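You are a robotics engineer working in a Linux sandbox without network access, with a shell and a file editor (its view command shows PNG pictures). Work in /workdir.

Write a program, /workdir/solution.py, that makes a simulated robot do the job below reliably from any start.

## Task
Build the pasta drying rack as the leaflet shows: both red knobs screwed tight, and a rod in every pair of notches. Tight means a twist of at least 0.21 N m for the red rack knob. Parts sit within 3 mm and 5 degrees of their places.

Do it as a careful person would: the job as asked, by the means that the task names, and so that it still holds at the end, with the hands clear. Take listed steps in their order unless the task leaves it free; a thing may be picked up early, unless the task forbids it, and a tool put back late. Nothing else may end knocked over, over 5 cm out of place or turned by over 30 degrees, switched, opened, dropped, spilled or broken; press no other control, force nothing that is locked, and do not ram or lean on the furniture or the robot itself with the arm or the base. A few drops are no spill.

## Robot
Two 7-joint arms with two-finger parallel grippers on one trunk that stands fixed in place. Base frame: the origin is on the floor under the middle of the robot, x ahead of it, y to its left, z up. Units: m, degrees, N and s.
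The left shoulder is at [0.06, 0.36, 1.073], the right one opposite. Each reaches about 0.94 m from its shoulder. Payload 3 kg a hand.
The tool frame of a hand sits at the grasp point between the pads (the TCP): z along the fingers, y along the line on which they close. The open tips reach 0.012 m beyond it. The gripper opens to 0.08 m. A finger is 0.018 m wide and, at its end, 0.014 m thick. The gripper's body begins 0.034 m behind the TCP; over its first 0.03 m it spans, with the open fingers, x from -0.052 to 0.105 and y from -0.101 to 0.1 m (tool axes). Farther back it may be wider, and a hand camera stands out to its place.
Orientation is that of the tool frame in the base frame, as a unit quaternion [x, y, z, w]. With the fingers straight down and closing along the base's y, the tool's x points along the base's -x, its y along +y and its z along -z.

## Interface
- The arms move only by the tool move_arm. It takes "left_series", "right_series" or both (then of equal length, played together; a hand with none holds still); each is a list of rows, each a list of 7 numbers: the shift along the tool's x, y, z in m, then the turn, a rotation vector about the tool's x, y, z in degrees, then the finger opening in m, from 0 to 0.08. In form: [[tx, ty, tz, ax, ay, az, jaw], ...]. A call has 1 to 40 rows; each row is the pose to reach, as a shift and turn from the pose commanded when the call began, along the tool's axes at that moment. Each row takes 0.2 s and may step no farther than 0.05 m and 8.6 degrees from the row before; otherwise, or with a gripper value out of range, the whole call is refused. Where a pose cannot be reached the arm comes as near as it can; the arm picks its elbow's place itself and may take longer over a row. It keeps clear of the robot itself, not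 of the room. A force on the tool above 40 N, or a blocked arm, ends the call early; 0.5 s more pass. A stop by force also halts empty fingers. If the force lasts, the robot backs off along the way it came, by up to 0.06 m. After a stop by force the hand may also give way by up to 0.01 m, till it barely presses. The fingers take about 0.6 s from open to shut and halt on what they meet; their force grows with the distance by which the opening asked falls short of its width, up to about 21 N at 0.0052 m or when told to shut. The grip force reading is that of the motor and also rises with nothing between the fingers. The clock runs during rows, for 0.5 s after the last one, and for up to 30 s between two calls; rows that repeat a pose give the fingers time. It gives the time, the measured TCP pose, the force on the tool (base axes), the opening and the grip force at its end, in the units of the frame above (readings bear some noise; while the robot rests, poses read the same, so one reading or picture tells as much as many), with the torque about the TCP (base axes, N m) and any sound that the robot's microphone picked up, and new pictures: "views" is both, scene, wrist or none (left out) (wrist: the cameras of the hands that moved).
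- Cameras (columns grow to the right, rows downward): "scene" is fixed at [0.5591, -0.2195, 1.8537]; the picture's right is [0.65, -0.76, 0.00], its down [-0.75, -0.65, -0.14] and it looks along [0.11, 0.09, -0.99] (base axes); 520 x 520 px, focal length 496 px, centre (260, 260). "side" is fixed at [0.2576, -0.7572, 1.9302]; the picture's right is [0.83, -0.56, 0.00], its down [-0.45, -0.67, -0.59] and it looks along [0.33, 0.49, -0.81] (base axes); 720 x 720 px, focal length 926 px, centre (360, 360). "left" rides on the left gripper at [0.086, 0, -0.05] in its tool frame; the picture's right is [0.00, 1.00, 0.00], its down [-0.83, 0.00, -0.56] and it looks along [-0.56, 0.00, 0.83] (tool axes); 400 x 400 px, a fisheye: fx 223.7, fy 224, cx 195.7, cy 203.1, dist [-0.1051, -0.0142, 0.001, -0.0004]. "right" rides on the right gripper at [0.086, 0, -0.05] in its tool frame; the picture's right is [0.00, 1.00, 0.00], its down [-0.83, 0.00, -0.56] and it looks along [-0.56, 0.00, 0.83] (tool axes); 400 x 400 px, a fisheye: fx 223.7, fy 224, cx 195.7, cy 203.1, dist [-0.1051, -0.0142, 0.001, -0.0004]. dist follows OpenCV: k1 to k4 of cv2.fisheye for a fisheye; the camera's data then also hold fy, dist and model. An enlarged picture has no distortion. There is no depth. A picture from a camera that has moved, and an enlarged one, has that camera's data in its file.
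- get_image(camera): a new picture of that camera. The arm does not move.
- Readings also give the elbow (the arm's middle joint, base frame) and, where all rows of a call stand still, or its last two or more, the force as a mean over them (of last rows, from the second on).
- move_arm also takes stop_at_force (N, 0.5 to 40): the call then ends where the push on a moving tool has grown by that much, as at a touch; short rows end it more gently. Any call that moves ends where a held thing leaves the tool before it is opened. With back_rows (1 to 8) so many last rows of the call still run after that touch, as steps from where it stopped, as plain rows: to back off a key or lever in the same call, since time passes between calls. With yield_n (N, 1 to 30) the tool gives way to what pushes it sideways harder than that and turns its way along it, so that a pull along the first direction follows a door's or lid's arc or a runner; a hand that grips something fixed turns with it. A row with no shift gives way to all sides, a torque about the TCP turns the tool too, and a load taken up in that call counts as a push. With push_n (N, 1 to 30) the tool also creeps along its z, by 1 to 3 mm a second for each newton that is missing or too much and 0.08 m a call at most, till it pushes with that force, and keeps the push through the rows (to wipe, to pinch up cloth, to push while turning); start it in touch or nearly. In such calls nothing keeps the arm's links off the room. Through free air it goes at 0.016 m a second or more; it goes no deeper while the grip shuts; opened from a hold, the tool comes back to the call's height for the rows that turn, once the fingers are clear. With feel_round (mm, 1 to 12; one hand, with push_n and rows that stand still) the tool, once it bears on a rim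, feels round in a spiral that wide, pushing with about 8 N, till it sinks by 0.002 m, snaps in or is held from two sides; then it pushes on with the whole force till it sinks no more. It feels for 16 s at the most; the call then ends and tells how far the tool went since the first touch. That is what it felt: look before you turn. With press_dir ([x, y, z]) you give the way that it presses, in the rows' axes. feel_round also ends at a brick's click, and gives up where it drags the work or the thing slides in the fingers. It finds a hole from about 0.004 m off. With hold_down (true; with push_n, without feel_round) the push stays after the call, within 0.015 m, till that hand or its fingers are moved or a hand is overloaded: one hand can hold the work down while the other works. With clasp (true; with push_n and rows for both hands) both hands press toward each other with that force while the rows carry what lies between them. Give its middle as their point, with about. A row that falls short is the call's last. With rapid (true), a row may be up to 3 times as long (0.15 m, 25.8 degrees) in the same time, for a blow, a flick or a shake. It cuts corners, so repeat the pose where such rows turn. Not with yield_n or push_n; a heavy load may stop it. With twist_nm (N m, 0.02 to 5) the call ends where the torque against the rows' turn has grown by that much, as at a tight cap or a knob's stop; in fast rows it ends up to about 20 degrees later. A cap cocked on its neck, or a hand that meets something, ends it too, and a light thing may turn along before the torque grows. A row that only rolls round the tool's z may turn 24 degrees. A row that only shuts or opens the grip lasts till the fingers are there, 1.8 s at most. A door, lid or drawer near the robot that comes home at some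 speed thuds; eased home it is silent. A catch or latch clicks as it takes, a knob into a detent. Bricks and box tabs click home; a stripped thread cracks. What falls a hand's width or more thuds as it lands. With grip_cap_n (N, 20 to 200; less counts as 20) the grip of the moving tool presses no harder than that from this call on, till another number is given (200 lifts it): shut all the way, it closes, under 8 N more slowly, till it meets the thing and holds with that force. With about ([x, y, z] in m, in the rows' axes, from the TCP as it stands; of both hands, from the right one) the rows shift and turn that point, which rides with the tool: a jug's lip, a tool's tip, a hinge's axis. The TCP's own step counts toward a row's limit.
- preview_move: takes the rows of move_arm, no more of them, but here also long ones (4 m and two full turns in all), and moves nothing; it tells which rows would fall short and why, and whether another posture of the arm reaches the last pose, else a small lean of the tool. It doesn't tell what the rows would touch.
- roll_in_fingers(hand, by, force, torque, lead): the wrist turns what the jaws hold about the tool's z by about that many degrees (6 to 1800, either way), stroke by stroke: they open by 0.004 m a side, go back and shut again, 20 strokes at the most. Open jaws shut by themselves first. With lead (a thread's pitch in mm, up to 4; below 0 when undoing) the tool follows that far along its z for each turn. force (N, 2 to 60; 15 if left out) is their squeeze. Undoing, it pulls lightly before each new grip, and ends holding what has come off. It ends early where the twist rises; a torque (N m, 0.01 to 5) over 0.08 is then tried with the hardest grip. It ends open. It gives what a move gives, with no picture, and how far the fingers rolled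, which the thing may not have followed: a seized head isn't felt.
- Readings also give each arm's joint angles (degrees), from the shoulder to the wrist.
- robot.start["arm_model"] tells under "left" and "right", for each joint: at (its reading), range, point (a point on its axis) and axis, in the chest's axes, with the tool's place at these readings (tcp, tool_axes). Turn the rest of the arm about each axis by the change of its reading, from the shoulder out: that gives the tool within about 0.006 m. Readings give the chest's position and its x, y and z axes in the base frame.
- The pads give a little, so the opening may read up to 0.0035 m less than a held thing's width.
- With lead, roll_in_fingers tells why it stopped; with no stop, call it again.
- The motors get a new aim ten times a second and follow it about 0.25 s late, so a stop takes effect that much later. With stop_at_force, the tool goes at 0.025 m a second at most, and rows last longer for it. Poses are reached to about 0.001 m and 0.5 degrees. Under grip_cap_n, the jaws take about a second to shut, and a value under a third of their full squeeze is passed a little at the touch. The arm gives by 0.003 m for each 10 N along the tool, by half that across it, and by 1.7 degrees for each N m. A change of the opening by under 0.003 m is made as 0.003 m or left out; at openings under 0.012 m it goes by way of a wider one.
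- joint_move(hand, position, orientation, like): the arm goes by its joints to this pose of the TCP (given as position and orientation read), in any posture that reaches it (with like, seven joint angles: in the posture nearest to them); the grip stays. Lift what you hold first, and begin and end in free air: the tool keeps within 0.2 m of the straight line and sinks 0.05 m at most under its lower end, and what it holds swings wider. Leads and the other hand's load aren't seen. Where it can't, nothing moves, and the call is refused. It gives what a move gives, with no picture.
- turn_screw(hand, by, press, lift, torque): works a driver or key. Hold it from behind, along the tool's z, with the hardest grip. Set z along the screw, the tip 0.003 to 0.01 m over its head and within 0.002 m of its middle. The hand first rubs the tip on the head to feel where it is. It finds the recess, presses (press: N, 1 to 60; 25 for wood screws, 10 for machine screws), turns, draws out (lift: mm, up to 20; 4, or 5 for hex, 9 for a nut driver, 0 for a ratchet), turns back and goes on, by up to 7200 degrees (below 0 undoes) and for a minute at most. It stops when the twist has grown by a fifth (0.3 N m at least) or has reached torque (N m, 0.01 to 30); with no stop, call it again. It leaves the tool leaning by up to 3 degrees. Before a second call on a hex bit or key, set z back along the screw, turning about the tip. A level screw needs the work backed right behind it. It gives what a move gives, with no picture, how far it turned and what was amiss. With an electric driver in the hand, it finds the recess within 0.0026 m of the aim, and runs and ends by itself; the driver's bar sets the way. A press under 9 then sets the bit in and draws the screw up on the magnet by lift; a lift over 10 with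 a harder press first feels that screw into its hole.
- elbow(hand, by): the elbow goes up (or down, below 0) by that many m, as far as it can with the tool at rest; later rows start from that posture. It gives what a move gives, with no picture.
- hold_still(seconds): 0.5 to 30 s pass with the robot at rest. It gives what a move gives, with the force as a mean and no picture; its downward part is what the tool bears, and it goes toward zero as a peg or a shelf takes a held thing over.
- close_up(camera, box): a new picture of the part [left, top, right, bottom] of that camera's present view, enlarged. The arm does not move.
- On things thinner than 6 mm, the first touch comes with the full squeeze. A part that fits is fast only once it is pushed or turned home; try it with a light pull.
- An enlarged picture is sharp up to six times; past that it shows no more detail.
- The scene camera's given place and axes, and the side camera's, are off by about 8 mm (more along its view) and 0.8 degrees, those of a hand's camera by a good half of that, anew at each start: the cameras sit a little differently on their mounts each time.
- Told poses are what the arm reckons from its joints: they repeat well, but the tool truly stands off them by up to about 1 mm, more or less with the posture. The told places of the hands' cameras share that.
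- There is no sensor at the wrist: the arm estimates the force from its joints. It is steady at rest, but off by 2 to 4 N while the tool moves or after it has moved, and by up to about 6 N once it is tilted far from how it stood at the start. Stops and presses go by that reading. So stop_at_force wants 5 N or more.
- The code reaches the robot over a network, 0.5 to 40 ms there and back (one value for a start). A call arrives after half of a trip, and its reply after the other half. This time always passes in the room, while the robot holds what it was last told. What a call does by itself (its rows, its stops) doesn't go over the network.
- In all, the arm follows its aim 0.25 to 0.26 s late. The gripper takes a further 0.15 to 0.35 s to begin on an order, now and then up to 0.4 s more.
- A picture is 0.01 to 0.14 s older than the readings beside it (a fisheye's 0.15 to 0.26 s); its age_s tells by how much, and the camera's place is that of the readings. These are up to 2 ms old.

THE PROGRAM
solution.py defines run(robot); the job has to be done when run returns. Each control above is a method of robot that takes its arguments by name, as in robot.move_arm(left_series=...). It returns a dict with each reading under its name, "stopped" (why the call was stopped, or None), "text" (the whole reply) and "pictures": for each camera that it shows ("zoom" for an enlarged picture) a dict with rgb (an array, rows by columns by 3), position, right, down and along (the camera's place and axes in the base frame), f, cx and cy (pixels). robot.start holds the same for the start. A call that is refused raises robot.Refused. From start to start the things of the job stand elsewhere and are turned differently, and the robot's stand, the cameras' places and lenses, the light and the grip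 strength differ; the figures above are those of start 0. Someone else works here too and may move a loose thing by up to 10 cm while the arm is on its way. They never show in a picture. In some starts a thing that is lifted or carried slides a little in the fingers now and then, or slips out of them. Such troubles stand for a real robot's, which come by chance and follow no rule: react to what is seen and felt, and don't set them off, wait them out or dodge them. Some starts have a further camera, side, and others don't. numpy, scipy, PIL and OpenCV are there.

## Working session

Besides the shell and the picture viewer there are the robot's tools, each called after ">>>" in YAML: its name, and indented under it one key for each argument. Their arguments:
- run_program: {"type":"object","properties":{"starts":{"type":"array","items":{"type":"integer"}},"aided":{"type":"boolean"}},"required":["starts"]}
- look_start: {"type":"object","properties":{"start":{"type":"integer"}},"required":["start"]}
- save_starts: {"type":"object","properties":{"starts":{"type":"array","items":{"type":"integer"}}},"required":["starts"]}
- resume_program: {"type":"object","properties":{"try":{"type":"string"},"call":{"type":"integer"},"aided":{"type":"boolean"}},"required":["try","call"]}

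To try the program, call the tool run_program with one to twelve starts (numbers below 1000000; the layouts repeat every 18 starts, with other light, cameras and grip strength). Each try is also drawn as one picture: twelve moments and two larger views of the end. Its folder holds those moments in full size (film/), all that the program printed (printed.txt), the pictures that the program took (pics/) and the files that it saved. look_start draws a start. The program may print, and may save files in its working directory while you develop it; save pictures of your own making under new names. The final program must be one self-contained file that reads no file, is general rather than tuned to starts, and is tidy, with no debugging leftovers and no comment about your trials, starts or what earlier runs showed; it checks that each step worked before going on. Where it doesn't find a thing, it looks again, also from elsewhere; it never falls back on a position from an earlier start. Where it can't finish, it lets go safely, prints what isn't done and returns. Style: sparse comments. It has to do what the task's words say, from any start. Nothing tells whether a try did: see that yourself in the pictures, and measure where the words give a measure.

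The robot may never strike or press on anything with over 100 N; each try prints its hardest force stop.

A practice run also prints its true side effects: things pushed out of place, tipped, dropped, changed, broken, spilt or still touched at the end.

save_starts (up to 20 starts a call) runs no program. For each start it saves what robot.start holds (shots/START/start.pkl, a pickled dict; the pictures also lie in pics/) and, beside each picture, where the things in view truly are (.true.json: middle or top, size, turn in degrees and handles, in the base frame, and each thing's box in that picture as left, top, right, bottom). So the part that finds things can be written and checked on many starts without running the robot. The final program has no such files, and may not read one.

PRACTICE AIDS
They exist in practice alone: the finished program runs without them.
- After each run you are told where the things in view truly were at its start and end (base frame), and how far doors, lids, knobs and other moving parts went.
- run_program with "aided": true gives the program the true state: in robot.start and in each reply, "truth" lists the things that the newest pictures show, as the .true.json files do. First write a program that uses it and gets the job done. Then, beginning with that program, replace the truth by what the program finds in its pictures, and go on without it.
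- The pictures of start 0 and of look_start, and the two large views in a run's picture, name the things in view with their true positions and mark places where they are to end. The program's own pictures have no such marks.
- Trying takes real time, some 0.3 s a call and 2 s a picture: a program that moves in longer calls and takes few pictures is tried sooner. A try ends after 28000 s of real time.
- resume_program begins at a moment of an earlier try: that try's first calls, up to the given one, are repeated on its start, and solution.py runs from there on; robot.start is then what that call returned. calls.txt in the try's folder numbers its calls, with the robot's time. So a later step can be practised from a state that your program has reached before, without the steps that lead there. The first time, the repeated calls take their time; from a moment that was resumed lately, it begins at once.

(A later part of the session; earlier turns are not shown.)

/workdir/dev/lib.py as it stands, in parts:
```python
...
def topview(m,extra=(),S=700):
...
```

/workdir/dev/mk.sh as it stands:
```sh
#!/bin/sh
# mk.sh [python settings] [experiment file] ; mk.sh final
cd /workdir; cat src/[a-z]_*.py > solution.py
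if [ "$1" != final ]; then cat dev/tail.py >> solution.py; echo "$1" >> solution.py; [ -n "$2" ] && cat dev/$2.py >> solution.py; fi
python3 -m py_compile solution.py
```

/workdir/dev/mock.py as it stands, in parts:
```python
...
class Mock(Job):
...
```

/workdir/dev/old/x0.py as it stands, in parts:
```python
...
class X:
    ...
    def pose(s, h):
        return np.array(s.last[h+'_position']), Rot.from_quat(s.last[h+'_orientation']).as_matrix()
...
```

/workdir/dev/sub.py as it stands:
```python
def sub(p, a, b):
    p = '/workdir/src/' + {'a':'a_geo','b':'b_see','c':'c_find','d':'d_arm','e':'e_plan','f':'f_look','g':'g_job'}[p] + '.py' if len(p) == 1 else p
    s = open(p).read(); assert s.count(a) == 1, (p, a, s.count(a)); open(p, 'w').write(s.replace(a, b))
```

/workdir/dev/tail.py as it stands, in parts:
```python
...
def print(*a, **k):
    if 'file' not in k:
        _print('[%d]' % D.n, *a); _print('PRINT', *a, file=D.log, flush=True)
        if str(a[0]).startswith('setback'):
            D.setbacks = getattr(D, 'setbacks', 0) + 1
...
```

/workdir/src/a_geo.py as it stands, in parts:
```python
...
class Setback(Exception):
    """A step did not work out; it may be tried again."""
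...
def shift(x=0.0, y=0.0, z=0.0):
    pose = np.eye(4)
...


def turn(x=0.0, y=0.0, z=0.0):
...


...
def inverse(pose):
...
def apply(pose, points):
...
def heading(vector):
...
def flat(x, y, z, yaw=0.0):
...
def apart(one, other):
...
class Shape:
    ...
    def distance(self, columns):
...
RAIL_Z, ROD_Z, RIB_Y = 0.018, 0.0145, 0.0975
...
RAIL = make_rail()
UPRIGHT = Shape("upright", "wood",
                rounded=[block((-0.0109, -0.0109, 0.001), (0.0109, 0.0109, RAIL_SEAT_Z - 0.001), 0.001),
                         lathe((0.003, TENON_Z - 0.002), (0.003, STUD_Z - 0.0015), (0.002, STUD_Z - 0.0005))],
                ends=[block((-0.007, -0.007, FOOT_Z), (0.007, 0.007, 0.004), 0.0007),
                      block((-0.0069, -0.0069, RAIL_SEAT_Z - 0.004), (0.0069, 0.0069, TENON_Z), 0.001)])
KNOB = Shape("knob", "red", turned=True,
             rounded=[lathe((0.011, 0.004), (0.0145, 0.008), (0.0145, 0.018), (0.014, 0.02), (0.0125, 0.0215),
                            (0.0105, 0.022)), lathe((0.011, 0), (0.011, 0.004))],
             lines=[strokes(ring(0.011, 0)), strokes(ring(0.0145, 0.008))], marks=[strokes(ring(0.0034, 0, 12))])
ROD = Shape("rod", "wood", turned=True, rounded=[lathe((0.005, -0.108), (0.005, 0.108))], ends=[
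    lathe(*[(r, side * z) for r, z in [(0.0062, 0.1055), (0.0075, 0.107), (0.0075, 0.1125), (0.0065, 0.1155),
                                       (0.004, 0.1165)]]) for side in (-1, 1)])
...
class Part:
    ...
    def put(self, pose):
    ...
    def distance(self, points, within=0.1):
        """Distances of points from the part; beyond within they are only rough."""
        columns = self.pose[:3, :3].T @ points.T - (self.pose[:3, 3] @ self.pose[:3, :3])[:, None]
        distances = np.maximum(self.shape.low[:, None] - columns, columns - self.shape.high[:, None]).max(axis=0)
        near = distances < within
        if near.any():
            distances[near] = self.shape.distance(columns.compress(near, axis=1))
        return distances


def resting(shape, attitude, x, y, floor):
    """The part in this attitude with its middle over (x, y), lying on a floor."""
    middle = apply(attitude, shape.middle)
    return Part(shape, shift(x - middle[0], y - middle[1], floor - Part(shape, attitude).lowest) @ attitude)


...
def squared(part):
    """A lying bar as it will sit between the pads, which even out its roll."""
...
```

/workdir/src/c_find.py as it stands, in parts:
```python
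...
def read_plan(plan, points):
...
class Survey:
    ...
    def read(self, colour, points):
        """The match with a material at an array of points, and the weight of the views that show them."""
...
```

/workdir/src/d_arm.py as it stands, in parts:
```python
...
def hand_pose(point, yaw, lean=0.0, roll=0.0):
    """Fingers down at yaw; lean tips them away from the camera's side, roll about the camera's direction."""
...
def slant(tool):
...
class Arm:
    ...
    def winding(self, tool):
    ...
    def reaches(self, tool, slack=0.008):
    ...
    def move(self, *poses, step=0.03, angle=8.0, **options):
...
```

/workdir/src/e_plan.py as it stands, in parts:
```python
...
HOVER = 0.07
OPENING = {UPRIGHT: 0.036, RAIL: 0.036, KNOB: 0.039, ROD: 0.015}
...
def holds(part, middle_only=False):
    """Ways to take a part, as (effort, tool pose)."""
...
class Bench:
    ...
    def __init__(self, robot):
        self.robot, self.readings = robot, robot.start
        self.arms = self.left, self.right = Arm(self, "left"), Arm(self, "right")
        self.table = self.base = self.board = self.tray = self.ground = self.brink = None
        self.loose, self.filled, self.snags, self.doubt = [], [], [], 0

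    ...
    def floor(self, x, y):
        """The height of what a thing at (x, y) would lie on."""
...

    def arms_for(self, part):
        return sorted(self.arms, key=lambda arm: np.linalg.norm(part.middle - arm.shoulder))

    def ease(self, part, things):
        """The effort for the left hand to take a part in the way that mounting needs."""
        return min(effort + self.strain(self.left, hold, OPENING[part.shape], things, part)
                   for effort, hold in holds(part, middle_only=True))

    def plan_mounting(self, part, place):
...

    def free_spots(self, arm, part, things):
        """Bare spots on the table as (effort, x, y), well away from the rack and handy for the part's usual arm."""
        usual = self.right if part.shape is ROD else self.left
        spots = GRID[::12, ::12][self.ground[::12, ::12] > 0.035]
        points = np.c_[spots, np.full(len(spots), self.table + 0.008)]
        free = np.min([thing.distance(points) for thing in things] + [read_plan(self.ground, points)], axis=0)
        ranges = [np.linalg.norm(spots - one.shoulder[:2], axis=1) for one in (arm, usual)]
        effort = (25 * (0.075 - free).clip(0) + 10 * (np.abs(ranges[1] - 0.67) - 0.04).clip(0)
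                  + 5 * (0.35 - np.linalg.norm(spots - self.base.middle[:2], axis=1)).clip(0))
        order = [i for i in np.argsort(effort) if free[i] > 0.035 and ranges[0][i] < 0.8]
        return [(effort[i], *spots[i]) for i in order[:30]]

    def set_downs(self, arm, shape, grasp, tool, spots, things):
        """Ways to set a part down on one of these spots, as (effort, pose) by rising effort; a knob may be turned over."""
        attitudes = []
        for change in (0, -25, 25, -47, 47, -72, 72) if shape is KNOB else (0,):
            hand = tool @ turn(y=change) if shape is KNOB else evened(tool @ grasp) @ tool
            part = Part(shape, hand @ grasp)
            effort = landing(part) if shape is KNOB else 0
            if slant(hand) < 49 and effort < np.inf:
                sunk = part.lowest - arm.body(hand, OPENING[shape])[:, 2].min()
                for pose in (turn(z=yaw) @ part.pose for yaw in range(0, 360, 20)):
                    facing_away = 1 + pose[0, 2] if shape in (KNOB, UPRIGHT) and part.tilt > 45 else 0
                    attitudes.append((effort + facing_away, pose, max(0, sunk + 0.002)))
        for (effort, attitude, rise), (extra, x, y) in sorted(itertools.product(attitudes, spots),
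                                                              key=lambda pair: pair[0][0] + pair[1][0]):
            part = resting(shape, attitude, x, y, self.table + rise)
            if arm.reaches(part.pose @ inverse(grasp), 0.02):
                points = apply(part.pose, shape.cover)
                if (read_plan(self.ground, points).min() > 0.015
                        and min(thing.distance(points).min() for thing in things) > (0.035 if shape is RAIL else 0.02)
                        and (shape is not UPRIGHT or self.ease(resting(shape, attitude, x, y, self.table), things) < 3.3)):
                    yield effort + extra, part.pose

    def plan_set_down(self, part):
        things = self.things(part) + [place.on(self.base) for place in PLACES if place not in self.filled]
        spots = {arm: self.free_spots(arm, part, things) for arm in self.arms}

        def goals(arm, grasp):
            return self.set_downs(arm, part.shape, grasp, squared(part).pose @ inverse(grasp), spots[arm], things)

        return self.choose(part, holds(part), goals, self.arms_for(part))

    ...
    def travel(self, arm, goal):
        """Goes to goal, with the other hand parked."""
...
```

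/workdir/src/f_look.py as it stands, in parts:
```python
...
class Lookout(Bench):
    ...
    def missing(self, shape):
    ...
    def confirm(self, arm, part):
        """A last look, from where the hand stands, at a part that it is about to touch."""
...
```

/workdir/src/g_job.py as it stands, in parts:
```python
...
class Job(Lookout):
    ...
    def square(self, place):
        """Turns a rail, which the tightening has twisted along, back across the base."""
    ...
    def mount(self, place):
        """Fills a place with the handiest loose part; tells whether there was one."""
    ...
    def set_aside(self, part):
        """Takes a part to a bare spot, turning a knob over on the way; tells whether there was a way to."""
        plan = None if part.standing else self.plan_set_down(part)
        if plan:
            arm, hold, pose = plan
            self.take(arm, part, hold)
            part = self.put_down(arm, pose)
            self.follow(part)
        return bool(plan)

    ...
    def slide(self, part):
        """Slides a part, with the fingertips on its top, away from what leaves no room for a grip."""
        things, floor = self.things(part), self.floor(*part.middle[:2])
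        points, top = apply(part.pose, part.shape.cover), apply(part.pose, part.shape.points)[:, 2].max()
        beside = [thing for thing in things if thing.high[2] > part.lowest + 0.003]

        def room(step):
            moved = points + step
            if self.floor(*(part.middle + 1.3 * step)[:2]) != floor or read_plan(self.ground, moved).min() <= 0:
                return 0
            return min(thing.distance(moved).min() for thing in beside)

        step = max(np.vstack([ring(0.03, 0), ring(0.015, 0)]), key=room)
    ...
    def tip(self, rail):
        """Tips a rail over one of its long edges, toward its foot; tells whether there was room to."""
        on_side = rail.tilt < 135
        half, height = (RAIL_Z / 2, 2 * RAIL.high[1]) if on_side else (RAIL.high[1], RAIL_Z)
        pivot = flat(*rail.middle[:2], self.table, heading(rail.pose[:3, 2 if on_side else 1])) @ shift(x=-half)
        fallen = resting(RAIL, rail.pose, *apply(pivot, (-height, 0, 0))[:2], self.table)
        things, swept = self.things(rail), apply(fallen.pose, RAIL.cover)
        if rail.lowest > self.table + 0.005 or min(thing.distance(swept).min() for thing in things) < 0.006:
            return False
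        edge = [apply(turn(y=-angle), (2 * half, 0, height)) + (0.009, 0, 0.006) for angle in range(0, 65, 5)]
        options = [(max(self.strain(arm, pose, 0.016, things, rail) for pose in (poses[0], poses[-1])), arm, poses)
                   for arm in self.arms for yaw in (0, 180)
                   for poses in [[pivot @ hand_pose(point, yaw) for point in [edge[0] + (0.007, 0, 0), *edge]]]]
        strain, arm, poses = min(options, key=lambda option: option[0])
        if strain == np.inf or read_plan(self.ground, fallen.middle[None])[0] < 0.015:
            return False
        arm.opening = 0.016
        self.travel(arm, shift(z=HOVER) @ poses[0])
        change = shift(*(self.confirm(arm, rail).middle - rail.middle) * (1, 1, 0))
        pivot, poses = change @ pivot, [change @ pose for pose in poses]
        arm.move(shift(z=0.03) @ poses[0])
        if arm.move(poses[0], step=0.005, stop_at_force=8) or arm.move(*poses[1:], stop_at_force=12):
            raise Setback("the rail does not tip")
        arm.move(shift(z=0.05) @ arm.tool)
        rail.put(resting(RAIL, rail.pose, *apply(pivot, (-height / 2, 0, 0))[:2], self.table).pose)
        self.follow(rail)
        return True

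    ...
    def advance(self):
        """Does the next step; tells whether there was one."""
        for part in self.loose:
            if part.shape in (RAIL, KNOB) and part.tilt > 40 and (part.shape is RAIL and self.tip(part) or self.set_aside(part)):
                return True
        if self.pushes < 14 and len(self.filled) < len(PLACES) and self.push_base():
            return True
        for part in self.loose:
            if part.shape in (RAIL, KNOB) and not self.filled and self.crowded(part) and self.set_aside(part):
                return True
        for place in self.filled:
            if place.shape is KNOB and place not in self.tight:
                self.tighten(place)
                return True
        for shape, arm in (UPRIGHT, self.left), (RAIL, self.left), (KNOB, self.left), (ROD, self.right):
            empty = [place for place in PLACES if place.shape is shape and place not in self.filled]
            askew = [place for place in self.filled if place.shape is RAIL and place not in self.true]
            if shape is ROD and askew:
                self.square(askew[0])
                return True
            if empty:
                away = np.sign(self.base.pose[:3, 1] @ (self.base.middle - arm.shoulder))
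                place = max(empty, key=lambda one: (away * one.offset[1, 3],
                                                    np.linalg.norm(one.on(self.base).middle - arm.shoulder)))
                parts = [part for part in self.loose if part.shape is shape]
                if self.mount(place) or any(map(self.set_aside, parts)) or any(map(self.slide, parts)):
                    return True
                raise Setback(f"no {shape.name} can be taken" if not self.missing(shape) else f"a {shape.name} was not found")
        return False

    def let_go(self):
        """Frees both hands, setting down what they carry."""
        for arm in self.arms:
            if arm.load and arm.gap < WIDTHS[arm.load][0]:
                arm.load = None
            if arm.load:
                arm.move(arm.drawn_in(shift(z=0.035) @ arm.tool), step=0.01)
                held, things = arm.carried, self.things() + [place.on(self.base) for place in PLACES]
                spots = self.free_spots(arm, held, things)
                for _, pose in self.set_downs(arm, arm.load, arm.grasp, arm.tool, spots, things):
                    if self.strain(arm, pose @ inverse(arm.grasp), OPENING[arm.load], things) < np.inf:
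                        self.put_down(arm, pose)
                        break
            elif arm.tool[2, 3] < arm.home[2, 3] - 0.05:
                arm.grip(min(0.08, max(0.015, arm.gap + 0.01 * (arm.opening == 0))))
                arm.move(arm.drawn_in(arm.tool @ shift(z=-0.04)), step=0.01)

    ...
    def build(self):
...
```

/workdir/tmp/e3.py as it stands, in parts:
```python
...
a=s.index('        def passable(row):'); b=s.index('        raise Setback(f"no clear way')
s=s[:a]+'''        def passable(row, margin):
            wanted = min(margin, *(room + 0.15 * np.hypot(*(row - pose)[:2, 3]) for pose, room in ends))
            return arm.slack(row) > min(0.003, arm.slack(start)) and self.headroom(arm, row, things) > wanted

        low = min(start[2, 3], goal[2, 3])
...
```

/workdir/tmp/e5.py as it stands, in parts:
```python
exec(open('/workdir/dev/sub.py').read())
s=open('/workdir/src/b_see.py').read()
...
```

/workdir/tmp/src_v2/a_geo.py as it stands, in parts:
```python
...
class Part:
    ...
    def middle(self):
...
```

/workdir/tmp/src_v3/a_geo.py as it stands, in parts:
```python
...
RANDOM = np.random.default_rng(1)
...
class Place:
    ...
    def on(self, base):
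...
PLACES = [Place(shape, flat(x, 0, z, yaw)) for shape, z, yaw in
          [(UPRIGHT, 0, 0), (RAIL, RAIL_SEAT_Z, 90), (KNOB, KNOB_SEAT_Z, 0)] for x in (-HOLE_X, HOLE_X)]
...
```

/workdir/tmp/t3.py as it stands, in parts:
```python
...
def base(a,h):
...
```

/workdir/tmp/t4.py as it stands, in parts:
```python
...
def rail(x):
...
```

```bash
cd /workdir; cat > tmp/ed.py <<'EOF'
exec(open('/workdir/dev/sub.py').read())
sub('g','''        """Tips a rail over one of its long edges, toward its foot; tells whether there was room to."""
        on_side = rail.tilt < 135
        half, height = (RAIL_Z / 2, 2 * RAIL.high[1]) if on_side else (RAIL.high[1], RAIL_Z)
        pivot = flat(*rail.middle[:2], self.table, heading(rail.pose[:3, 2 if on_side else 1])) @ shift(x=-half)
        fallen = resting(RAIL, rail.pose, *apply(pivot, (-height, 0, 0))[:2], self.table)
        things, swept = self.things(rail), apply(fallen.pose, RAIL.cover)
        if rail.lowest > self.table + 0.005 or min(thing.distance(swept).min() for thing in things) < 0.006:
            return False
        edge = [apply(turn(y=-angle), (2 * half, 0, height)) + (0.009, 0, 0.006) for angle in range(0, 65, 5)]
        options = [(max(self.strain(arm, pose, 0.016, things, rail) for pose in (poses[0], poses[-1])), arm, poses)
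                   for arm in self.arms for yaw in (0, 180)
                   for poses in [[pivot @ hand_pose(point, yaw) for point in [edge[0] + (0.007, 0, 0), *edge]]]]
        strain, arm, poses = min(options, key=lambda option: option[0])
        if strain == np.inf or read_plan(self.ground, fallen.middle[None])[0] < 0.015:
            return False
        arm.opening = 0.016
        self.travel(arm, shift(z=HOVER) @ poses[0])
        change = shift(*(self.confirm(arm, rail).middle - rail.middle) * (1, 1, 0))
        pivot, poses = change @ pivot, [change @ pose for pose in poses]
        arm.move(shift(z=0.03) @ poses[0])
        if arm.move(poses[0], step=0.005, stop_at_force=8) or arm.move(*poses[1:], stop_at_force=12):
            raise Setback("the rail does not tip")
        arm.move(shift(z=0.05) @ arm.tool)
        rail.put(resting(RAIL, rail.pose, *apply(pivot, (-height / 2, 0, 0))[:2], self.table).pose)
''','''        """Tips a rail over toward its foot; tells whether there was room to."""
        plan = self.plan_tip(rail, self.things(rail))
        if not plan:
            return False
        arm, poses, fallen = plan
        arm.opening = 0.016
        self.travel(arm, shift(z=HOVER) @ poses[0])
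        change = shift(*(self.confirm(arm, rail).middle - rail.middle) * (1, 1, 0))
        poses = [change @ pose for pose in poses]
        arm.move(shift(z=0.03) @ poses[0])
        if arm.move(poses[0], step=0.005, stop_at_force=8) or arm.move(*poses[1:], stop_at_force=12):
            raise Setback("the rail does not tip")
        arm.move(shift(z=0.05) @ arm.tool)
        rail.put(change @ fallen)
''')
sub('e','''    def free_spots(self''','''    def plan_tip(self, rail, things):
        """The arm, the fingers' way and where the rail will be when it is tipped over a long edge, or None."""
        on_side = rail.tilt < 135
        half, height = (RAIL_Z / 2, 2 * RAIL.high[1]) if on_side else (RAIL.high[1], RAIL_Z)
        pivot = flat(*rail.middle[:2], self.table, heading(rail.pose[:3, 2 if on_side else 1])) @ shift(x=-half)
        fallen, rolled = (resting(RAIL, rail.pose, *apply(pivot, (-way, 0, 0))[:2], self.table)
                          for way in (height / 2, height))
        if (rail.lowest > self.table + 0.005 or read_plan(self.ground, rolled.middle[None])[0] < 0.015
                or rolled.gap(things) < 0.006):
            return None
        edge = [apply(turn(y=-angle), (2 * half, 0, height)) + (0.009, 0, 0.006) for angle in range(0, 65, 5)]
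        ways = [[pivot @ hand_pose(point, yaw) for point in [edge[0] + (0.007, 0, 0), *edge]] for yaw in (0, 180)]
        options = [(max(self.strain(arm, pose, 0.016, things, rail) for pose in (poses[0], poses[-1])), arm, poses)
                   for arm in self.arms for poses in ways]
        strain, arm, poses = min(options, key=lambda option: option[0])
        return (arm, poses, fallen.pose) if strain < np.inf else None

    def handy(self, part, things):
        """Whether what is next to be done with a part can be done where it lies."""
        if any(apart(part.pose, pose) < 0.03 and part.pose[:3, 2] @ pose[:3, 2] > 0.9 for pose in self.awkward):
            return False
        if part.shape is RAIL and part.tilt > 40:
            return bool(self.plan_tip(part, things))
        return part.shape in (KNOB, ROD) or self.ease(part, things) < 3.5

    def free_spots(self''')
sub('e','''            if arm.reaches(part.pose @ inverse(grasp), 0.02):
                points = apply(part.pose, shape.cover)
                if (read_plan(self.ground, points).min() > 0.015
                        and min(thing.distance(points).min() for thing in things) > (0.035 if shape is RAIL else 0.02)
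                        and (shape is not UPRIGHT or self.ease(resting(shape, attitude, x, y, self.table), things) < 3.3)):
                    yield effort + extra, part.pose
''','''            if (arm.reaches(part.pose @ inverse(grasp), 0.02)
                    and read_plan(self.ground, apply(part.pose, shape.cover)).min() > 0.015
                    and part.gap(things) > (0.035 if shape is RAIL else 0.02)
                    and self.handy(Part(shape, shift(z=-rise) @ part.pose), things)):
                yield effort + extra, part.pose
''')
sub('e','self.loose, self.filled, self.snags, self.doubt = [], [], [], 0','self.loose, self.filled, self.snags, self.awkward, self.doubt = [], [], [], [], 0')
sub('a','''        return distances


def resting''','''        return distances

    def gap(self, things):
        points = apply(self.pose, self.shape.cover)
        return min(thing.distance(points).min() for thing in things)


def resting''')
sub('g','''        plan = None if part.standing else self.plan_set_down(part)
''','''        self.awkward.append(part.pose)
        plan = None if part.standing else self.plan_set_down(part)
''')
sub('g','''        points, top = apply(part.pose, part.shape.cover), apply(part.pose, part.shape.points)[:, 2].max()
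''','''        top = apply(part.pose, part.shape.points)[:, 2].max()
''')
sub('g','''            moved = points + step
            if self.floor(*(part.middle + 1.3 * step)[:2]) != floor or read_plan(self.ground, moved).min() <= 0:
                return 0
            return min(thing.distance(moved).min() for thing in beside)
''','''            moved = Part(part.shape, shift(*step) @ part.pose)
            level_way = self.floor(*(part.middle + 1.3 * step)[:2]) == floor
            return moved.gap(beside) if level_way and read_plan(self.ground, moved.corners).min() > 0 else 0
''')
EOF
python tmp/ed.py; grep -n "def apart" -A4 src/a_geo.py; (ALL=1 LIE=rail N=32 timeout 450 python dev/mock.py "[1,3,8]" | cut -c1-420 > tmp/m1.txt;  N=32 timeout 450 python dev/mock.py "[5,7,8,9]" | cut -c1-320 >> tmp/m1.txt ) &  LIE=upright N=32 timeout 450 python dev/mock.py "[6,0,2,3,5,9]" | uniq -c > tmp/m2.txt; wait; cat tmp/m1.txt tmp/m2.txt
```

```text
73:def apart(one, other):
74-    return np.linalg.norm(one[:3, 3] - other[:3, 3])
75-
76-
77-def block(low, high, radius=0.0):
5 OK cpu 9 sim 408 short 0.000 slack 0.022 raiL8>8@0.72,0.58 knoL47>25@0.65,0.56 tip knoL25>46@0.62,0.55 uprL20>20 uprL20>20 raiL8>8 raiL8>8 knoL0 knoL0 rodR7>30 rodR0>37 rodR0>37 rodR0>37 rodR0>0 rodR7>37 rodR7>37 rodR15>37
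7 OK cpu 10 sim 467 short 0.000 slack 0.011 raiL8>7@0.72,0.60 knoL25>46@0.62,0.57 tip knoL0>0@0.67,0.56 knoL25>46@0.64,0.55 push(0.693,0.110,-155) uprL20>20 uprL20>20 raiL8>8 raiL8>8 knoL0 knoL0 rodR7>15 rodR0>37 rodR0>37 rodR0>37 rodR0>0 rodR7>37 rodR7>37 rodR15>37
8 OK cpu 7 sim 424 short 0.000 slack 0.015 knoL0>0@0.67,0.53 knoL25>46@0.68,0.55 push(0.716,0.069,-145) uprL20>20 uprL20>20 raiL8>8 slide raiL8>8 knoL0 knoL0 rodR7>0 rodR0>37 rodR0>37 rodR0>37 rodR0>0 rodR7>30 rodR7>30 rodR15>22
9 OK cpu 11 sim 430 short 0.000 slack 0.017 knoL25>46@0.70,0.65 knoL25>46@0.70,0.65 push(0.728,0.027,37) push(0.700,0.016,42) uprL20>20 uprL20>20 raiL8>8 slide raiL8>8 knoL0 knoL0 rodR7>0 rodR0>37 rodR0>37 rodR0>37 rodR7>0 rodR7>37 rodR7>37 rodR15>37
     20 setback: no upright can be taken
      1 6 ['1 x upright not in place', '2 x rail not in place', '2 x knob not in place', '8 x rod not in place'] cpu 95 sim 639 short 0.000 slack 0.019 LIE(0.74,0.21,0.781 yaw132 tilt89) uprL20>20 slide
      1 0 OK cpu 12 sim 454 short 0.000 slack 0.022 LIE(0.77,0.18,0.778 yaw14 tilt95) uprL20>20 uprL6>0@0.70,0.46 uprL44>44
      1 2 OK cpu 20 sim 555 short 0.000 slack 0.011 LIE(0.68,0.19,0.780 yaw293 tilt86) uprL20>20 uprL3>0@0.72,0.65 uprL45>44
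      1 3 OK cpu 40 sim 644 short 0.017 slack 0.011 LIE(0.64,0.16,0.751 yaw288 tilt89) uprL20>20 uprL0>0@0.70,0.29 uprL45>44
      1 5 OK cpu 11 sim 436 short 0.000 slack 0.022 LIE(0.81,0.43,0.785 yaw185 tilt89) tip uprL20>20 uprL0>0@0.67,0.24 uprL45>44
      1 9 OK cpu 13 sim 490 short 0.000 slack 0.014 LIE(0.82,0.18,0.763 yaw217 tilt83) uprL20>20 uprL7>0@0.79,0.58 uprL45>44 slide
```

```bash
cd /workdir; cat > tmp/dbg_up.py <<'EOF'
import sys,os
sys.argv=['x','[]']
os.environ['LIE']='upright'; os.environ['N']='32'
exec(open('/workdir/dev/mock.py').read())
m=Mock(6)
def sl(p): raise KeyboardInterrupt
m.slide=sl
try: m.build()
except KeyboardInterrupt: pass
part=[p for p in m.loose if p.shape is UPRIGHT][0]
things = m.things(part) + [place.on(m.base) for place in PLACES if place not in m.filled]
sp=m.free_spots(m.left,part,things); print(np.array(sp).round(2).tolist())
for e,x,y in sp[:30:3]:
    print('%.2f %.2f'%(x,y),[(yaw,round(m.ease(p,things),1),round(p.gap(things),3),round(float(read_plan(m.ground, apply(p.pose, UPRIGHT.cover)).min()),3)) for yaw in range(160,320,20) for p in [resting(UPRIGHT,turn(z=yaw)@turn(y=90),x,y,.74)]])
print([(round(m.strain(m.left,h,.036,m.things(part),part),1),round(m.left.winding(h)),round(slant(h))) for e,h in holds(part) if m.strain(m.left,h,.036,m.things(part),part)<9][:20])
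cv2.imwrite('tmp/a.png',topview(m))
EOF
timeout 500 python tmp/dbg_up.py | sed 's/np.float64//g'
```

```text
[[0.23, 0.62, 0.6], [0.34, 0.62, 0.68], [0.4, 0.62, 0.63], [0.44, 0.62, 0.65], [0.48, 0.77, 0.6], [0.54, 0.65, 0.6], [0.66, 0.67, 0.58], [0.67, 0.7, 0.58], [0.67, 0.65, 0.58], [0.68, 0.72, 0.58], [0.69, 0.79, 0.63], [0.7, 0.74, 0.6], [0.72, 0.6, 0.68], [0.72, 0.79, 0.6], [0.77, 0.74, 0.58], [0.78, 0.79, 0.65], [0.81, 0.77, 0.63], [0.84, 0.6, 0.65], [0.88, 0.62, 0.7], [0.88, 0.65, 0.7], [0.88, 0.6, 0.7], [0.88, 0.62, 0.58], [0.9, 0.67, 0.7], [0.9, 0.65, 0.68], [0.9, 0.65, 0.63], [0.9, 0.67, 0.6], [0.9, 0.72, 0.6], [0.95, 0.6, 0.63], [0.96, 0.82, 0.6], [0.98, 0.65, -0.04]]
0.62 0.60 [(160, inf, (0.031), -0.022), (180, inf, (0.023), -0.027), (200, (2.4), (-0.004), -0.022), (220, inf, (-0.007), -0.006), (240, inf, (0.013), 0.02), (260, inf, (0.01), 0.037), (280, inf, (-0.008), 0.037), (300, inf, (-0.008), 0.016)]
0.62 0.65 [(160, inf, (-0.001), -0.022), (180, inf, (-0.007), -0.027), (200, (2.5), (-0.001), -0.022), (220, (2.3), (0.021), -0.006), (240, inf, (0.037), -0.001), (260, (2.6), (0.032), -0.011), (280, inf, (0.023), -0.011), (300, inf, (0.033), -0.001)]
0.67 0.58 [(160, inf, (0.007), 0.026), (180, inf, (0.037), 0.021), (200, inf, (0.022), 0.026), (220, inf, (0.004), 0.042), (240, inf, (-0.007), 0.068), (260, inf, (-0.008), 0.061), (280, inf, (-0.008), 0.061), (300, inf, (-0.008), 0.064)]
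0.72 0.58 [(160, inf, (0.006), 0.074), (180, inf, (0.036), 0.069), (200, inf, (0.013), 0.074), (220, inf, (-0.008), 0.09), (240, inf, (-0.008), 0.071), (260, inf, (-0.008), 0.061), (280, inf, (-0.008), 0.061), (300, inf, (-0.008), 0.071)]
0.60 0.68 [(160, inf, (-0.007), -0.046), (180, inf, (0.003), -0.051), (200, (2.5), (0.03), -0.046), (220, (2.3), (0.055), -0.03), (240, (2.2), (0.07), -0.025), (260, (2.1), (0.066), -0.035), (280, (2.9), (0.049), -0.035), (300, (2.2), (0.046), -0.025)]
0.79 0.65 [(160, inf, (0.012), 0.051), (180, inf, (-0.008), 0.077), (200, inf, (0.012), 0.047), (220, inf, (0.037), 0.019), (240, inf, (0.032), -0.001), (260, inf, (0.021), -0.011), (280, inf, (0.02), -0.011), (300, inf, (0.031), -0.001)]
0.62 0.70 [(160, inf, (-0.004), -0.022), (180, inf, (0.023), -0.027), (200, (2.5), (0.045), -0.022), (220, (2.3), (0.058), -0.029), (240, (2.2), (0.061), -0.049), (260, (2.1), (0.054), -0.059), (280, (2.1), (0.037), -0.059), (300, inf, (0.014), -0.049)]
0.62 0.58 [(160, inf, (0.007), -0.022), (180, inf, (0.037), -0.027), (200, (2.4), (0.02), -0.022), (220, inf, (-0.007), -0.006), (240, inf, (0.005), 0.02), (260, inf, (0.005), 0.049), (280, inf, (-0.008), 0.048), (300, inf, (-0.008), 0.016)]
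0.65 0.63 [(160, inf, (0.014), 0.002), (180, inf, (-0.001), -0.003), (200, (2.5), (-0.007), 0.002), (220, (3.0), (-0.007), 0.018), (240, inf, (0.004), 0.023), (260, inf, (-0.001), 0.013), (280, inf, (-0.002), 0.013), (300, inf, (0.009), 0.023)]
0.60 0.63 [(160, inf, (0.03), -0.046), (180, inf, (0.003), -0.051), (200, (2.5), (-0.007), -0.046), (220, (2.3), (0.019), -0.03), (240, (2.7), (0.046), -0.004), (260, inf, (0.041), 0.013), (280, inf, (0.012), 0.013), (300, inf, (0.009), -0.008)]
[((0.2), 9, 0), ((0.0), 9, 0), ((0.0), 9, 0), ((0.0), 7, 0), ((0.0), 7, 0), ((0.0), 7, 0), ((0.0), 7, 15), ((0.0), 7, 15), ((0.0), 7, 15)]
```

```bash
cd /workdir; cat > tmp/ed.py <<'EOF'
exec(open('/workdir/dev/sub.py').read())
sub('e','''        """Whether what is next to be done with a part can be done where it lies."""
        if any(apart(part.pose, pose) < 0.03 and part.pose[:3, 2] @ pose[:3, 2] > 0.9 for pose in self.awkward):
            return False
''','''        """Whether a part would lie clear of things, and so that the next step can be done with it."""
        if (read_plan(self.ground, apply(part.pose, part.shape.cover)).min() < 0.015
                or part.gap(things) < (0.035 if part.shape is RAIL else 0.02)
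                or any(apart(part.pose, pose) < 0.03 and part.pose[:3, 2] @ pose[:3, 2] > 0.9 for pose in self.awkward)):
            return False
''')
sub('e','''            part = resting(shape, attitude, x, y, self.table + rise)
            if (arm.reaches(part.pose @ inverse(grasp), 0.02)
                    and read_plan(self.ground, apply(part.pose, shape.cover)).min() > 0.015
                    and part.gap(things) > (0.035 if shape is RAIL else 0.02)
                    and self.handy(Part(shape, shift(z=-rise) @ part.pose), things)):
                yield effort + extra, part.pose
''','''            key = x, y, (attitude[:3, :3].round(2) + 0.0).tobytes()
            if key not in known:
                part = resting(shape, attitude, x, y, self.table)
                known[key] = part if self.handy(part, things) else None
            if known[key] and arm.reaches(known[key].pose @ inverse(grasp), 0.02):
                yield effort + extra, shift(z=rise) @ known[key].pose
''')
sub('e','def set_downs(self, arm, shape, grasp, tool, spots, things):','def set_downs(self, arm, shape, grasp, spots, things, known):')
sub('e','def set_downs(self, arm, shape, grasp, spots, things, known):','def set_downs(self, arm, held, grasp, spots, things, known):')
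sub('e','''        attitudes = []
        for change in (0, -25''','''        shape, tool, attitudes = held.shape, held.pose @ inverse(grasp), []
        for change in (0, -25''')
sub('e','''        spots = {arm: self.free_spots(arm, part, things) for arm in self.arms}

        def goals(arm, grasp):
            return self.set_downs(arm, part.shape, grasp, squared(part).pose @ inverse(grasp), spots[arm], things)
''','''        spots, known = {arm: self.free_spots(arm, part, things) for arm in self.arms}, {}

        def goals(arm, grasp):
            return self.set_downs(arm, squared(part), grasp, spots[arm], things, known)
''')
sub('g','self.set_downs(arm, arm.load, arm.grasp, arm.tool, spots, things)','self.set_downs(arm, held, arm.grasp, spots, things, {})')
EOF
python tmp/ed.py; (ALL=1 LIE=rail N=32 timeout 300 python dev/mock.py "[1,3,8]" > tmp/m1.txt ) &  N=32 timeout 300 python dev/mock.py "range(18)" > tmp/m2.txt; wait; cat tmp/m1.txt | cut -c1-420;  cut -c1-150 tmp/m2.txt
```

```text
setback: no rail can be taken
setback: no rail can be taken
setback: no rail can be taken
setback: no rail can be taken
setback: no rail can be taken
setback: no rail can be taken
setback: no rail can be taken
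setback: no rail can be taken
setback: no rail can be taken
setback: no rail can be taken
setback: no rail can be taken
setback: no rail can be taken
setback: no rail can be taken
setback: no rail can be taken
setback: no rail can be taken
setback: no rail can be taken
setback: no rail can be taken
setback: no rail can be taken
setback: no rail can be taken
setback: no rail can be taken
1 ['1 x rail not in place', '2 x knob not in place', '8 x rod not in place'] cpu 33 sim 658 short 0.000 slack 0.017 LIE(0.74,0.50,0.779 yaw51 tilt166) knoL25>46@0.63,0.65 knoL47>25@0.71,0.66 knoL25>46@0.62,0.65 push(0.693,0.076,118) uprL20>20 uprL20>20 raiL0>0
setback: no rail can be taken
setback: no rail can be taken
setback: no rail can be taken
setback: no rail can be taken
setback: no rail can be taken
setback: no rail can be taken
setback: no rail can be taken
setback: no rail can be taken
setback: no rail can be taken
setback: no rail can be taken
setback: no rail can be taken
setback: no rail can be taken
setback: no rail can be taken
setback: no rail can be taken
setback: no rail can be taken
setback: no rail can be taken
setback: no rail can be taken
setback: no rail can be taken
setback: no rail can be taken
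setback: no rail can be taken
3 ['1 x rail not in place', '2 x knob not in place', '8 x rod not in place'] cpu 42 sim 844 short 0.000 slack 0.011 LIE(0.64,0.16,0.749 yaw288 tilt179) knoL47>25@0.65,0.66 raiR8>7@0.60,-0.06 knoL25>46@0.69,0.66 tip raiR8>8@0.60,0.00 tip push(0.819,0.183,-45) push(0.766,0.156,-40) push(0.739,0.142,-44) push(0.772,0.192,-61) push(0.738,0.162,-74) push(0.773,0.096,-89) push(0.731,0.082,-92) push(0.716,0.082,-90) uprL20>
8 OK cpu 12 sim 475 short 0.000 slack 0.015 LIE(0.70,0.51,0.762 yaw114 tilt89) knoL0>0@0.74,0.60 raiL12>7@0.67,0.56 knoL0>0@0.69,0.65 tip knoL0>0@0.74,0.65 knoL47>25@0.69,0.68 push(0.716,0.069,-145) uprL20>20 uprL20>20 raiL8>8 raiL8>8 knoL0 knoL0 rodR7>0 rodR0>37 rodR0>37 rodR0>37 rodR0>0 rodR7>30 rodR7>30 rodR15>22
0 OK cpu 12 sim 440 short 0.000 slack 0.009 knoL25>46@0.65,0.58 knoL25>25@0.69,0.48 knoL25>46@0.70,0.58 knoL25>46@0.74,0.50 push(0.697,-0.005,76) uprL
1 OK cpu 6 sim 406 short 0.000 slack 0.024 knoL25>46@0.63,0.65 knoL47>25@0.71,0.66 knoL25>46@0.63,0.65 push(0.693,0.076,118) uprL20>20 uprL20>20 raiL8
2 OK cpu 9 sim 461 short 0.000 slack 0.011 knoL25>46@0.68,0.58 knoL25>46@0.68,0.58 push(0.772,0.046,7) push(0.735,0.128,0) push(0.677,0.110,-6) uprL20
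setback: no rail can be taken
setback: no rail can be taken
setback: no rail can be taken
setback: no rail can be taken
setback: no rail can be taken
setback: no rail can be taken
setback: no rail can be taken
setback: no rail can be taken
setback: no rail can be taken
setback: no rail can be taken
setback: no rail can be taken
setback: no rail can be taken
setback: no rail can be taken
setback: no rail can be taken
setback: no rail can be taken
setback: no rail can be taken
setback: no rail can be taken
setback: no rail can be taken
setback: no rail can be taken
setback: no rail can be taken
3 ['1 x rail not in place', '2 x knob not in place', '8 x rod not in place'] cpu 26 sim 670 short 0.000 slack 0.015 knoL47>25@0.65,0.66 knoL25>46@0.69
4 OK cpu 6 sim 395 short 0.000 slack 0.015 push(0.783,0.075,-93) push(0.723,0.072,-80) push(0.708,0.075,-80) uprL20>20 uprL20>20 raiL8>8 raiL8>8 knoL0
5 OK cpu 14 sim 408 short 0.000 slack 0.022 raiL8>8@0.72,0.58 knoL47>25@0.65,0.56 tip knoL25>46@0.62,0.55 uprL20>20 uprL20>20 raiL8>8 raiL8>8 knoL0 kn
6 OK cpu 9 sim 390 short 0.000 slack 0.019 knoL25>46@0.63,0.65 knoL25>46@0.70,0.65 push(0.694,0.100,-128) uprL20>20 uprL20>20 raiL8>8 raiL8>8 knoL0 kn
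7 OK cpu 11 sim 466 short 0.000 slack 0.011 raiL8>7@0.72,0.60 knoL25>46@0.62,0.57 tip knoL0>0@0.67,0.56 knoL25>46@0.64,0.55 push(0.693,0.110,-155) upr
8 OK cpu 9 sim 424 short 0.000 slack 0.015 knoL0>0@0.67,0.53 knoL25>46@0.68,0.55 push(0.716,0.069,-145) uprL20>20 uprL20>20 raiL8>8 slide raiL8>8 knoL
9 OK cpu 14 sim 429 short 0.000 slack 0.017 knoL25>46@0.70,0.65 knoL25>46@0.70,0.65 push(0.728,0.027,37) push(0.700,0.016,42) uprL20>20 uprL20>20 raiL
10 OK cpu 15 sim 480 short 0.000 slack 0.014 knoL25>46@0.65,0.58 knoL25>46@0.68,0.53 push(0.733,-0.102,155) push(0.699,-0.072,163) push(0.675,0.045,17
11 OK cpu 5 sim 393 short 0.000 slack 0.013 push(0.752,0.135,18) push(0.704,0.099,14) uprL20>20 uprL20>20 raiL8>8 raiL8>8 knoL0 knoL0 rodR7>22 rodR0>3
12 OK cpu 18 sim 433 short 0.000 slack 0.015 knoL25>46@0.65,0.65 knoL25>46@0.75,0.62 knoL25>46@0.65,0.65 knoL25>46@0.75,0.62 push(0.742,0.027,-113) up
13 OK cpu 9 sim 460 short 0.000 slack 0.012 knoL47>25@0.65,0.63 knoL25>46@0.67,0.65 push(0.731,0.017,-4) push(0.698,0.100,7) uprL20>20 uprL20>20 raiL8
14 OK cpu 13 sim 441 short 0.000 slack 0.019 push(0.749,-0.080,174) push(0.688,0.056,-165) knoL25>25@0.74,0.48 knoL0>0@0.67,0.58 uprL20>20 uprL20>20 r
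15 OK cpu 6 sim 437 short 0.000 slack 0.016 push(0.720,-0.019,178) push(0.682,0.062,-169) uprL20>20 knoL0>25@0.65,0.66 knoL25>46@0.68,0.58 uprL20>20 r
16 OK cpu 12 sim 454 short 0.000 slack 0.018 knoL25>46@0.65,0.60 knoL0>0@0.72,0.56 knoL25>46@0.65,0.62 knoL25>46@0.72,0.57 push(0.678,0.067,-31) push(
17 OK cpu 11 sim 403 short 0.000 slack 0.011 push(0.722,0.092,0) push(0.693,0.100,6) uprL20>20 uprL20>20 raiL8>8 raiL8>8 knoL0 knoL25>25@0.67,0.58 kno
```

```bash
cd /workdir; cat > tmp/dbg_up.py <<'EOF'
import sys,os
sys.argv=['x','[]']
exec(open('/workdir/dev/mock.py').read())
m=Mock(3)
def sl(p): raise KeyboardInterrupt
m.slide=sl
try: m.build()
except KeyboardInterrupt: pass
print(m.notes)
part=[p for p in m.loose if p.shape is RAIL][0]
print(part.middle,heading(part.pose[:3,0]),m.ease(part,m.things(part)))
things = m.things(part) + [place.on(m.base) for place in PLACES if place not in m.filled]
sp=m.free_spots(m.left,part,things)
for e,x,y in sp[:30:3]:
    print('%.2f %.2f'%(x,y),[(yaw,round(m.ease(p,things),1),round(p.gap(things),3),round(float(read_plan(m.ground, apply(p.pose, RAIL.cover)).min()),3)) for yaw in range(0,180,30) for p in [resting(RAIL,turn(z=yaw),x,y,.74)]])
cv2.imwrite('tmp/a.png',topview(m))
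EOF
timeout 500 python tmp/dbg_up.py | sed 's/np.float64//g'
```

```text
['knoL47>25@0.65,0.66', 'knoL25>46@0.69,0.66', 'push(0.749,0.112,-37)', 'push(0.710,0.090,-43)', 'push(0.683,0.102,-45)', 'uprL20>20', 'uprL20>20', 'raiL8>8']
[0.697 0.48  0.765] -12.0 inf
0.62 0.68 [(0, (0.0), (-0.003), -0.05), (30, (0.0), (0.03), -0.04), (60, (0.0), (0.036), -0.048), (90, (0.0), (-0.007), -0.058), (120, (0.0), (-0.007), -0.048), (150, (0.0), (-0.005), -0.04)]
0.60 0.68 [(0, (0.0), (-0.003), -0.067), (30, (0.0), (0.042), -0.064), (60, (0.0), (0.056), -0.048), (90, (0.0), (0.008), -0.058), (120, (0.0), (-0.007), -0.048), (150, (0.0), (0.0), -0.064)]
0.60 0.65 [(0, (0.0), (-0.005), -0.067), (30, (0.0), (0.021), -0.064), (60, (0.0), (0.045), -0.024), (90, (0.0), (0.003), -0.034), (120, (0.0), (-0.007), -0.024), (150, (0.0), (0.01), -0.064)]
0.77 0.27 [(0, inf, (0.019), 0.09), (30, inf, (-0.012), 0.1), (60, (2.4), (-0.012), 0.14), (90, inf, (-0.007), 0.199), (120, inf, (-0.007), 0.14), (150, inf, (0.032), 0.1)]
0.60 0.70 [(0, (0.0), (0.021), -0.067), (30, (0.0), (0.062), -0.064), (60, (0.0), (0.068), -0.072), (90, (0.0), (0.013), -0.082), (120, (0.0), (0.008), -0.072), (150, (0.0), (-0.005), -0.064)]
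0.65 0.68 [(0, (0.0), (-0.003), -0.026), (30, (0.0), (0.017), -0.016), (60, (0.0), (0.015), -0.048), (90, (0.0), (-0.007), -0.058), (120, (0.0), (-0.006), -0.048), (150, (0.0), (-0.005), -0.016)]
0.60 0.63 [(0, (0.0), (-0.003), -0.067), (30, (0.0), (0.0), -0.064), (60, (0.0), (0.032), -0.024), (90, (0.0), (-0.002), -0.01), (120, (0.0), (-0.007), -0.024), (150, (0.0), (-0.007), -0.064)]
0.74 0.60 [(0, (0.0), (0.006), 0.07), (30, (0.0), (-0.007), 0.064), (60, (0.1), (-0.007), 0.024), (90, (0.0), (-0.007), 0.014), (120, (0.0), (-0.007), 0.024), (150, (0.0), (-0.007), 0.064)]
0.77 0.24 [(0, inf, (-0.002), 0.09), (30, inf, (-0.012), 0.1), (60, (4.1), (-0.012), 0.14), (90, inf, (-0.007), 0.199), (120, inf, (0.006), 0.14), (150, inf, (0.053), 0.1)]
0.74 0.29 [(0, inf, (0.03), 0.07), (30, (2.5), (-0.009), 0.08), (60, (2.2), (-0.012), 0.12), (90, (3.5), (-0.007), 0.179), (120, inf, (-0.007), 0.12), (150, inf, (0.013), 0.08)]
```

View /workdir/tmp/a.png

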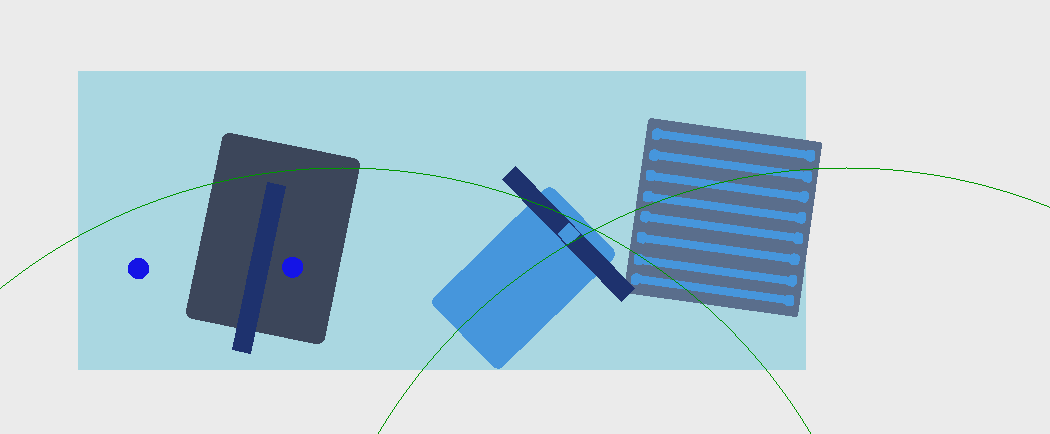

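```bash
cd /workdir; cat > tmp/ed.py <<'EOF'
exec(open('/workdir/dev/sub.py').read())
sub('e','''        """The effort for the left hand to take a part in the way that mounting needs."""
        return min(effort + self.strain(self.left, hold, OPENING[part.shape], things, part)
                   for effort, hold in holds(part, middle_only=True))
''','''        """The effort to take a part in the way that mounting needs."""
        return min(effort + self.strain(self.usual(part.shape), hold, OPENING[part.shape], things, part)
                   for effort, hold in holds(part, middle_only=True))

    def blockers(self, parts):
        """Loose things without which one of these parts could be taken."""
        for part in parts:
            if self.ease(part, self.things(part)) == np.inf:
                yield from [other for other in self.loose if other is not part and other.gap([part]) < 0.15
                            and self.ease(part, self.things(part, other)) < np.inf]
''')
sub('e','''    def arms_for(self''','''    def usual(self, shape):
        return self.right if shape is ROD else self.left

    def arms_for(self''')
sub('e','''        usual = self.right if part.shape is ROD else self.left
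''','')
sub('e','for one in (arm, usual)]','for one in (arm, self.usual(part.shape))]')
sub('g','''        for shape, arm in (UPRIGHT, self.left), (RAIL, self.left), (KNOB, self.left), (ROD, self.right):
            empty = [place for place in PLACES if place.shape is shape and place not in self.filled]
            askew = [place for place in self.filled if place.shape is RAIL and place not in self.true]
            if shape is ROD and askew:
                self.square(askew[0])
                return True
            if empty:
                away = np.sign(self.base.pose[:3, 1] @ (self.base.middle - arm.shoulder))
                place = max(empty, key=lambda one: (away * one.offset[1, 3],
                                                    np.linalg.norm(one.on(self.base).middle - arm.shoulder)))
                parts = [part for part in self.loose if part.shape is shape]
                if self.mount(place) or any(map(self.set_aside, parts)) or any(map(self.slide, parts)):
                    return True
                raise Setback(f"no {shape.name} can be taken" if not self.missing(shape) else f"a {shape.name} was not found")
        return False
''','''        for shape in UPRIGHT, RAIL, KNOB, ROD:
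            empty = [place for place in PLACES if place.shape is shape and place not in self.filled]
            askew = [place for place in self.filled if place.shape is RAIL and place not in self.true]
            if shape is ROD and askew:
                self.square(askew[0])
                return True
            if empty:
                self.fill_one(empty, shape)
                return True
        return False

    def fill_one(self, empty, shape):
        """Fills the farthest of these places, or else makes a part ready for it."""
        shoulder = self.usual(shape).shoulder
        away = np.sign(self.base.pose[:3, 1] @ (self.base.middle - shoulder))
        place = max(empty, key=lambda one: (away * one.offset[1, 3],
                                            np.linalg.norm(one.on(self.base).middle - shoulder)))
        parts = [part for part in self.loose if part.shape is shape]
        if (self.mount(place) or any(map(self.set_aside, itertools.chain(self.blockers(parts), parts)))
                or any(map(self.slide, parts))):
            return
        if self.missing(shape):
            raise Setback(f"a {shape.name} was not found")
        knobs = [part for part in self.loose if part.shape is KNOB and part not in parts]
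        if knobs and self.doubt:
            self.set_aside(knobs[RANDOM.integers(len(knobs))])
        raise Setback(f"no {shape.name} can be taken")
''')
EOF
python tmp/ed.py; grep -n "^RANDOM" src/*; (ALL=1 LIE=rail N=32 timeout 300 python dev/mock.py "[1,3]" > tmp/m1.txt; LIE=upright timeout 200 python dev/mock.py "[6]" >> tmp/m1.txt ) &  N=32 timeout 300 python dev/mock.py "[3,8,9,12,15]" > tmp/m2.txt; wait; uniq -c tmp/m1.txt | cut -c1-420;  uniq -c tmp/m2.txt | cut -c1-250
```

```text
src/a_geo.py:15:RANDOM = np.random.default_rng(1)
     11 setback: no rail can be taken
      1 1 OK cpu 30 sim 961 short 0.000 slack 0.017 LIE(0.74,0.50,0.779 yaw51 tilt166) knoL25>46@0.63,0.65 knoL47>25@0.71,0.66 knoL25>46@0.62,0.65 push(0.693,0.076,118) uprL20>20 uprL20>20 raiL0>0 knoL0>0@0.70,0.68 knoL0>0@0.62,0.60 knoL0>0@0.65,0.63 knoL0>0@0.74,0.63 knoL0>0@0.65,0.68 knoL0>0@0.67,0.65 knoL0>0@0.74,0.68 knoL0>0@0.62,0.56 knoL0>0@0.70,0.63 knoL0>0@0.60,0.68 raiL13>0@0.77,0.65 tip tip raiL8>8 knoL0 kn
     15 setback: no rail can be taken
      1 3 ['1 x rail not in place', '2 x knob not in place', '8 x rod not in place'] cpu 40 sim 1032 short 0.000 slack 0.011 LIE(0.64,0.16,0.749 yaw288 tilt179) knoL47>25@0.65,0.66 raiR8>7@0.60,-0.06 knoL25>46@0.69,0.66 tip raiR8>8@0.60,0.00 tip push(0.819,0.183,-45) push(0.766,0.156,-40) push(0.739,0.142,-44) push(0.772,0.192,-61) push(0.738,0.162,-74) push(0.773,0.096,-89) push(0.731,0.082,-92) push(0.716,0.082,-90
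      3 setback: no upright can be taken
      1 6 OK cpu 13 sim 607 short 0.000 slack 0.017 LIE(0.74,0.21,0.781 yaw132 tilt89) uprL20>20 slide uprL0>0@0.70,0.68 uprL45>44
      1 3 OK cpu 11 sim 440 short 0.000 slack 0.015 knoL47>25@0.65,0.66 knoL25>46@0.69,0.66 push(0.749,0.112,-37) push(0.710,0.090,-43) push(0.683,0.102,-45) uprL20>20 uprL20>20 raiL8>8 knoL0>0@0.62,0.68 raiL8>8 knoL0 knoL0 rodR7>37 rodR0>37 rodR0>37
      1 8 OK cpu 7 sim 424 short 0.000 slack 0.015 knoL0>0@0.67,0.53 knoL25>46@0.68,0.55 push(0.716,0.069,-145) uprL20>20 uprL20>20 raiL8>8 slide raiL8>8 knoL0 knoL0 rodR7>0 rodR0>37 rodR0>37 rodR0>37 rodR0>0 rodR7>30 rodR7>30 rodR15>22
      1 9 OK cpu 11 sim 429 short 0.000 slack 0.017 knoL25>46@0.70,0.65 knoL25>46@0.70,0.65 push(0.728,0.027,37) push(0.700,0.016,42) uprL20>20 uprL20>20 raiL8>8 slide raiL8>8 knoL0 knoL0 rodR7>0 rodR0>37 rodR0>37 rodR0>37 rodR7>0 rodR7>37 rodR7>37 r
      1 12 OK cpu 14 sim 433 short 0.000 slack 0.015 knoL25>46@0.65,0.65 knoL25>46@0.75,0.62 knoL25>46@0.65,0.65 knoL25>46@0.75,0.62 push(0.742,0.027,-113) uprL20>20 uprL20>20 raiL8>8 raiL8>8 knoL0 knoL0 rodR7>22 rodR0>37 rodR0>37 rodR0>37 rodR0>0 ro
      1 15 OK cpu 6 sim 437 short 0.000 slack 0.016 push(0.720,-0.019,178) push(0.682,0.062,-169) uprL20>20 knoL0>25@0.65,0.66 knoL25>46@0.68,0.58 uprL20>20 raiL8>8 raiL8>8 knoL0 knoL0 rodR7>7 rodR0>37 rodR0>37 rodR0>37 rodR0>0 rodR7>37 rodR0>37 rodR
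```

```bash
cd /workdir; cp -r src tmp/src_v5; sh dev/mk.sh "MAX_SETBACKS=5"
```

```text
(no output)
```

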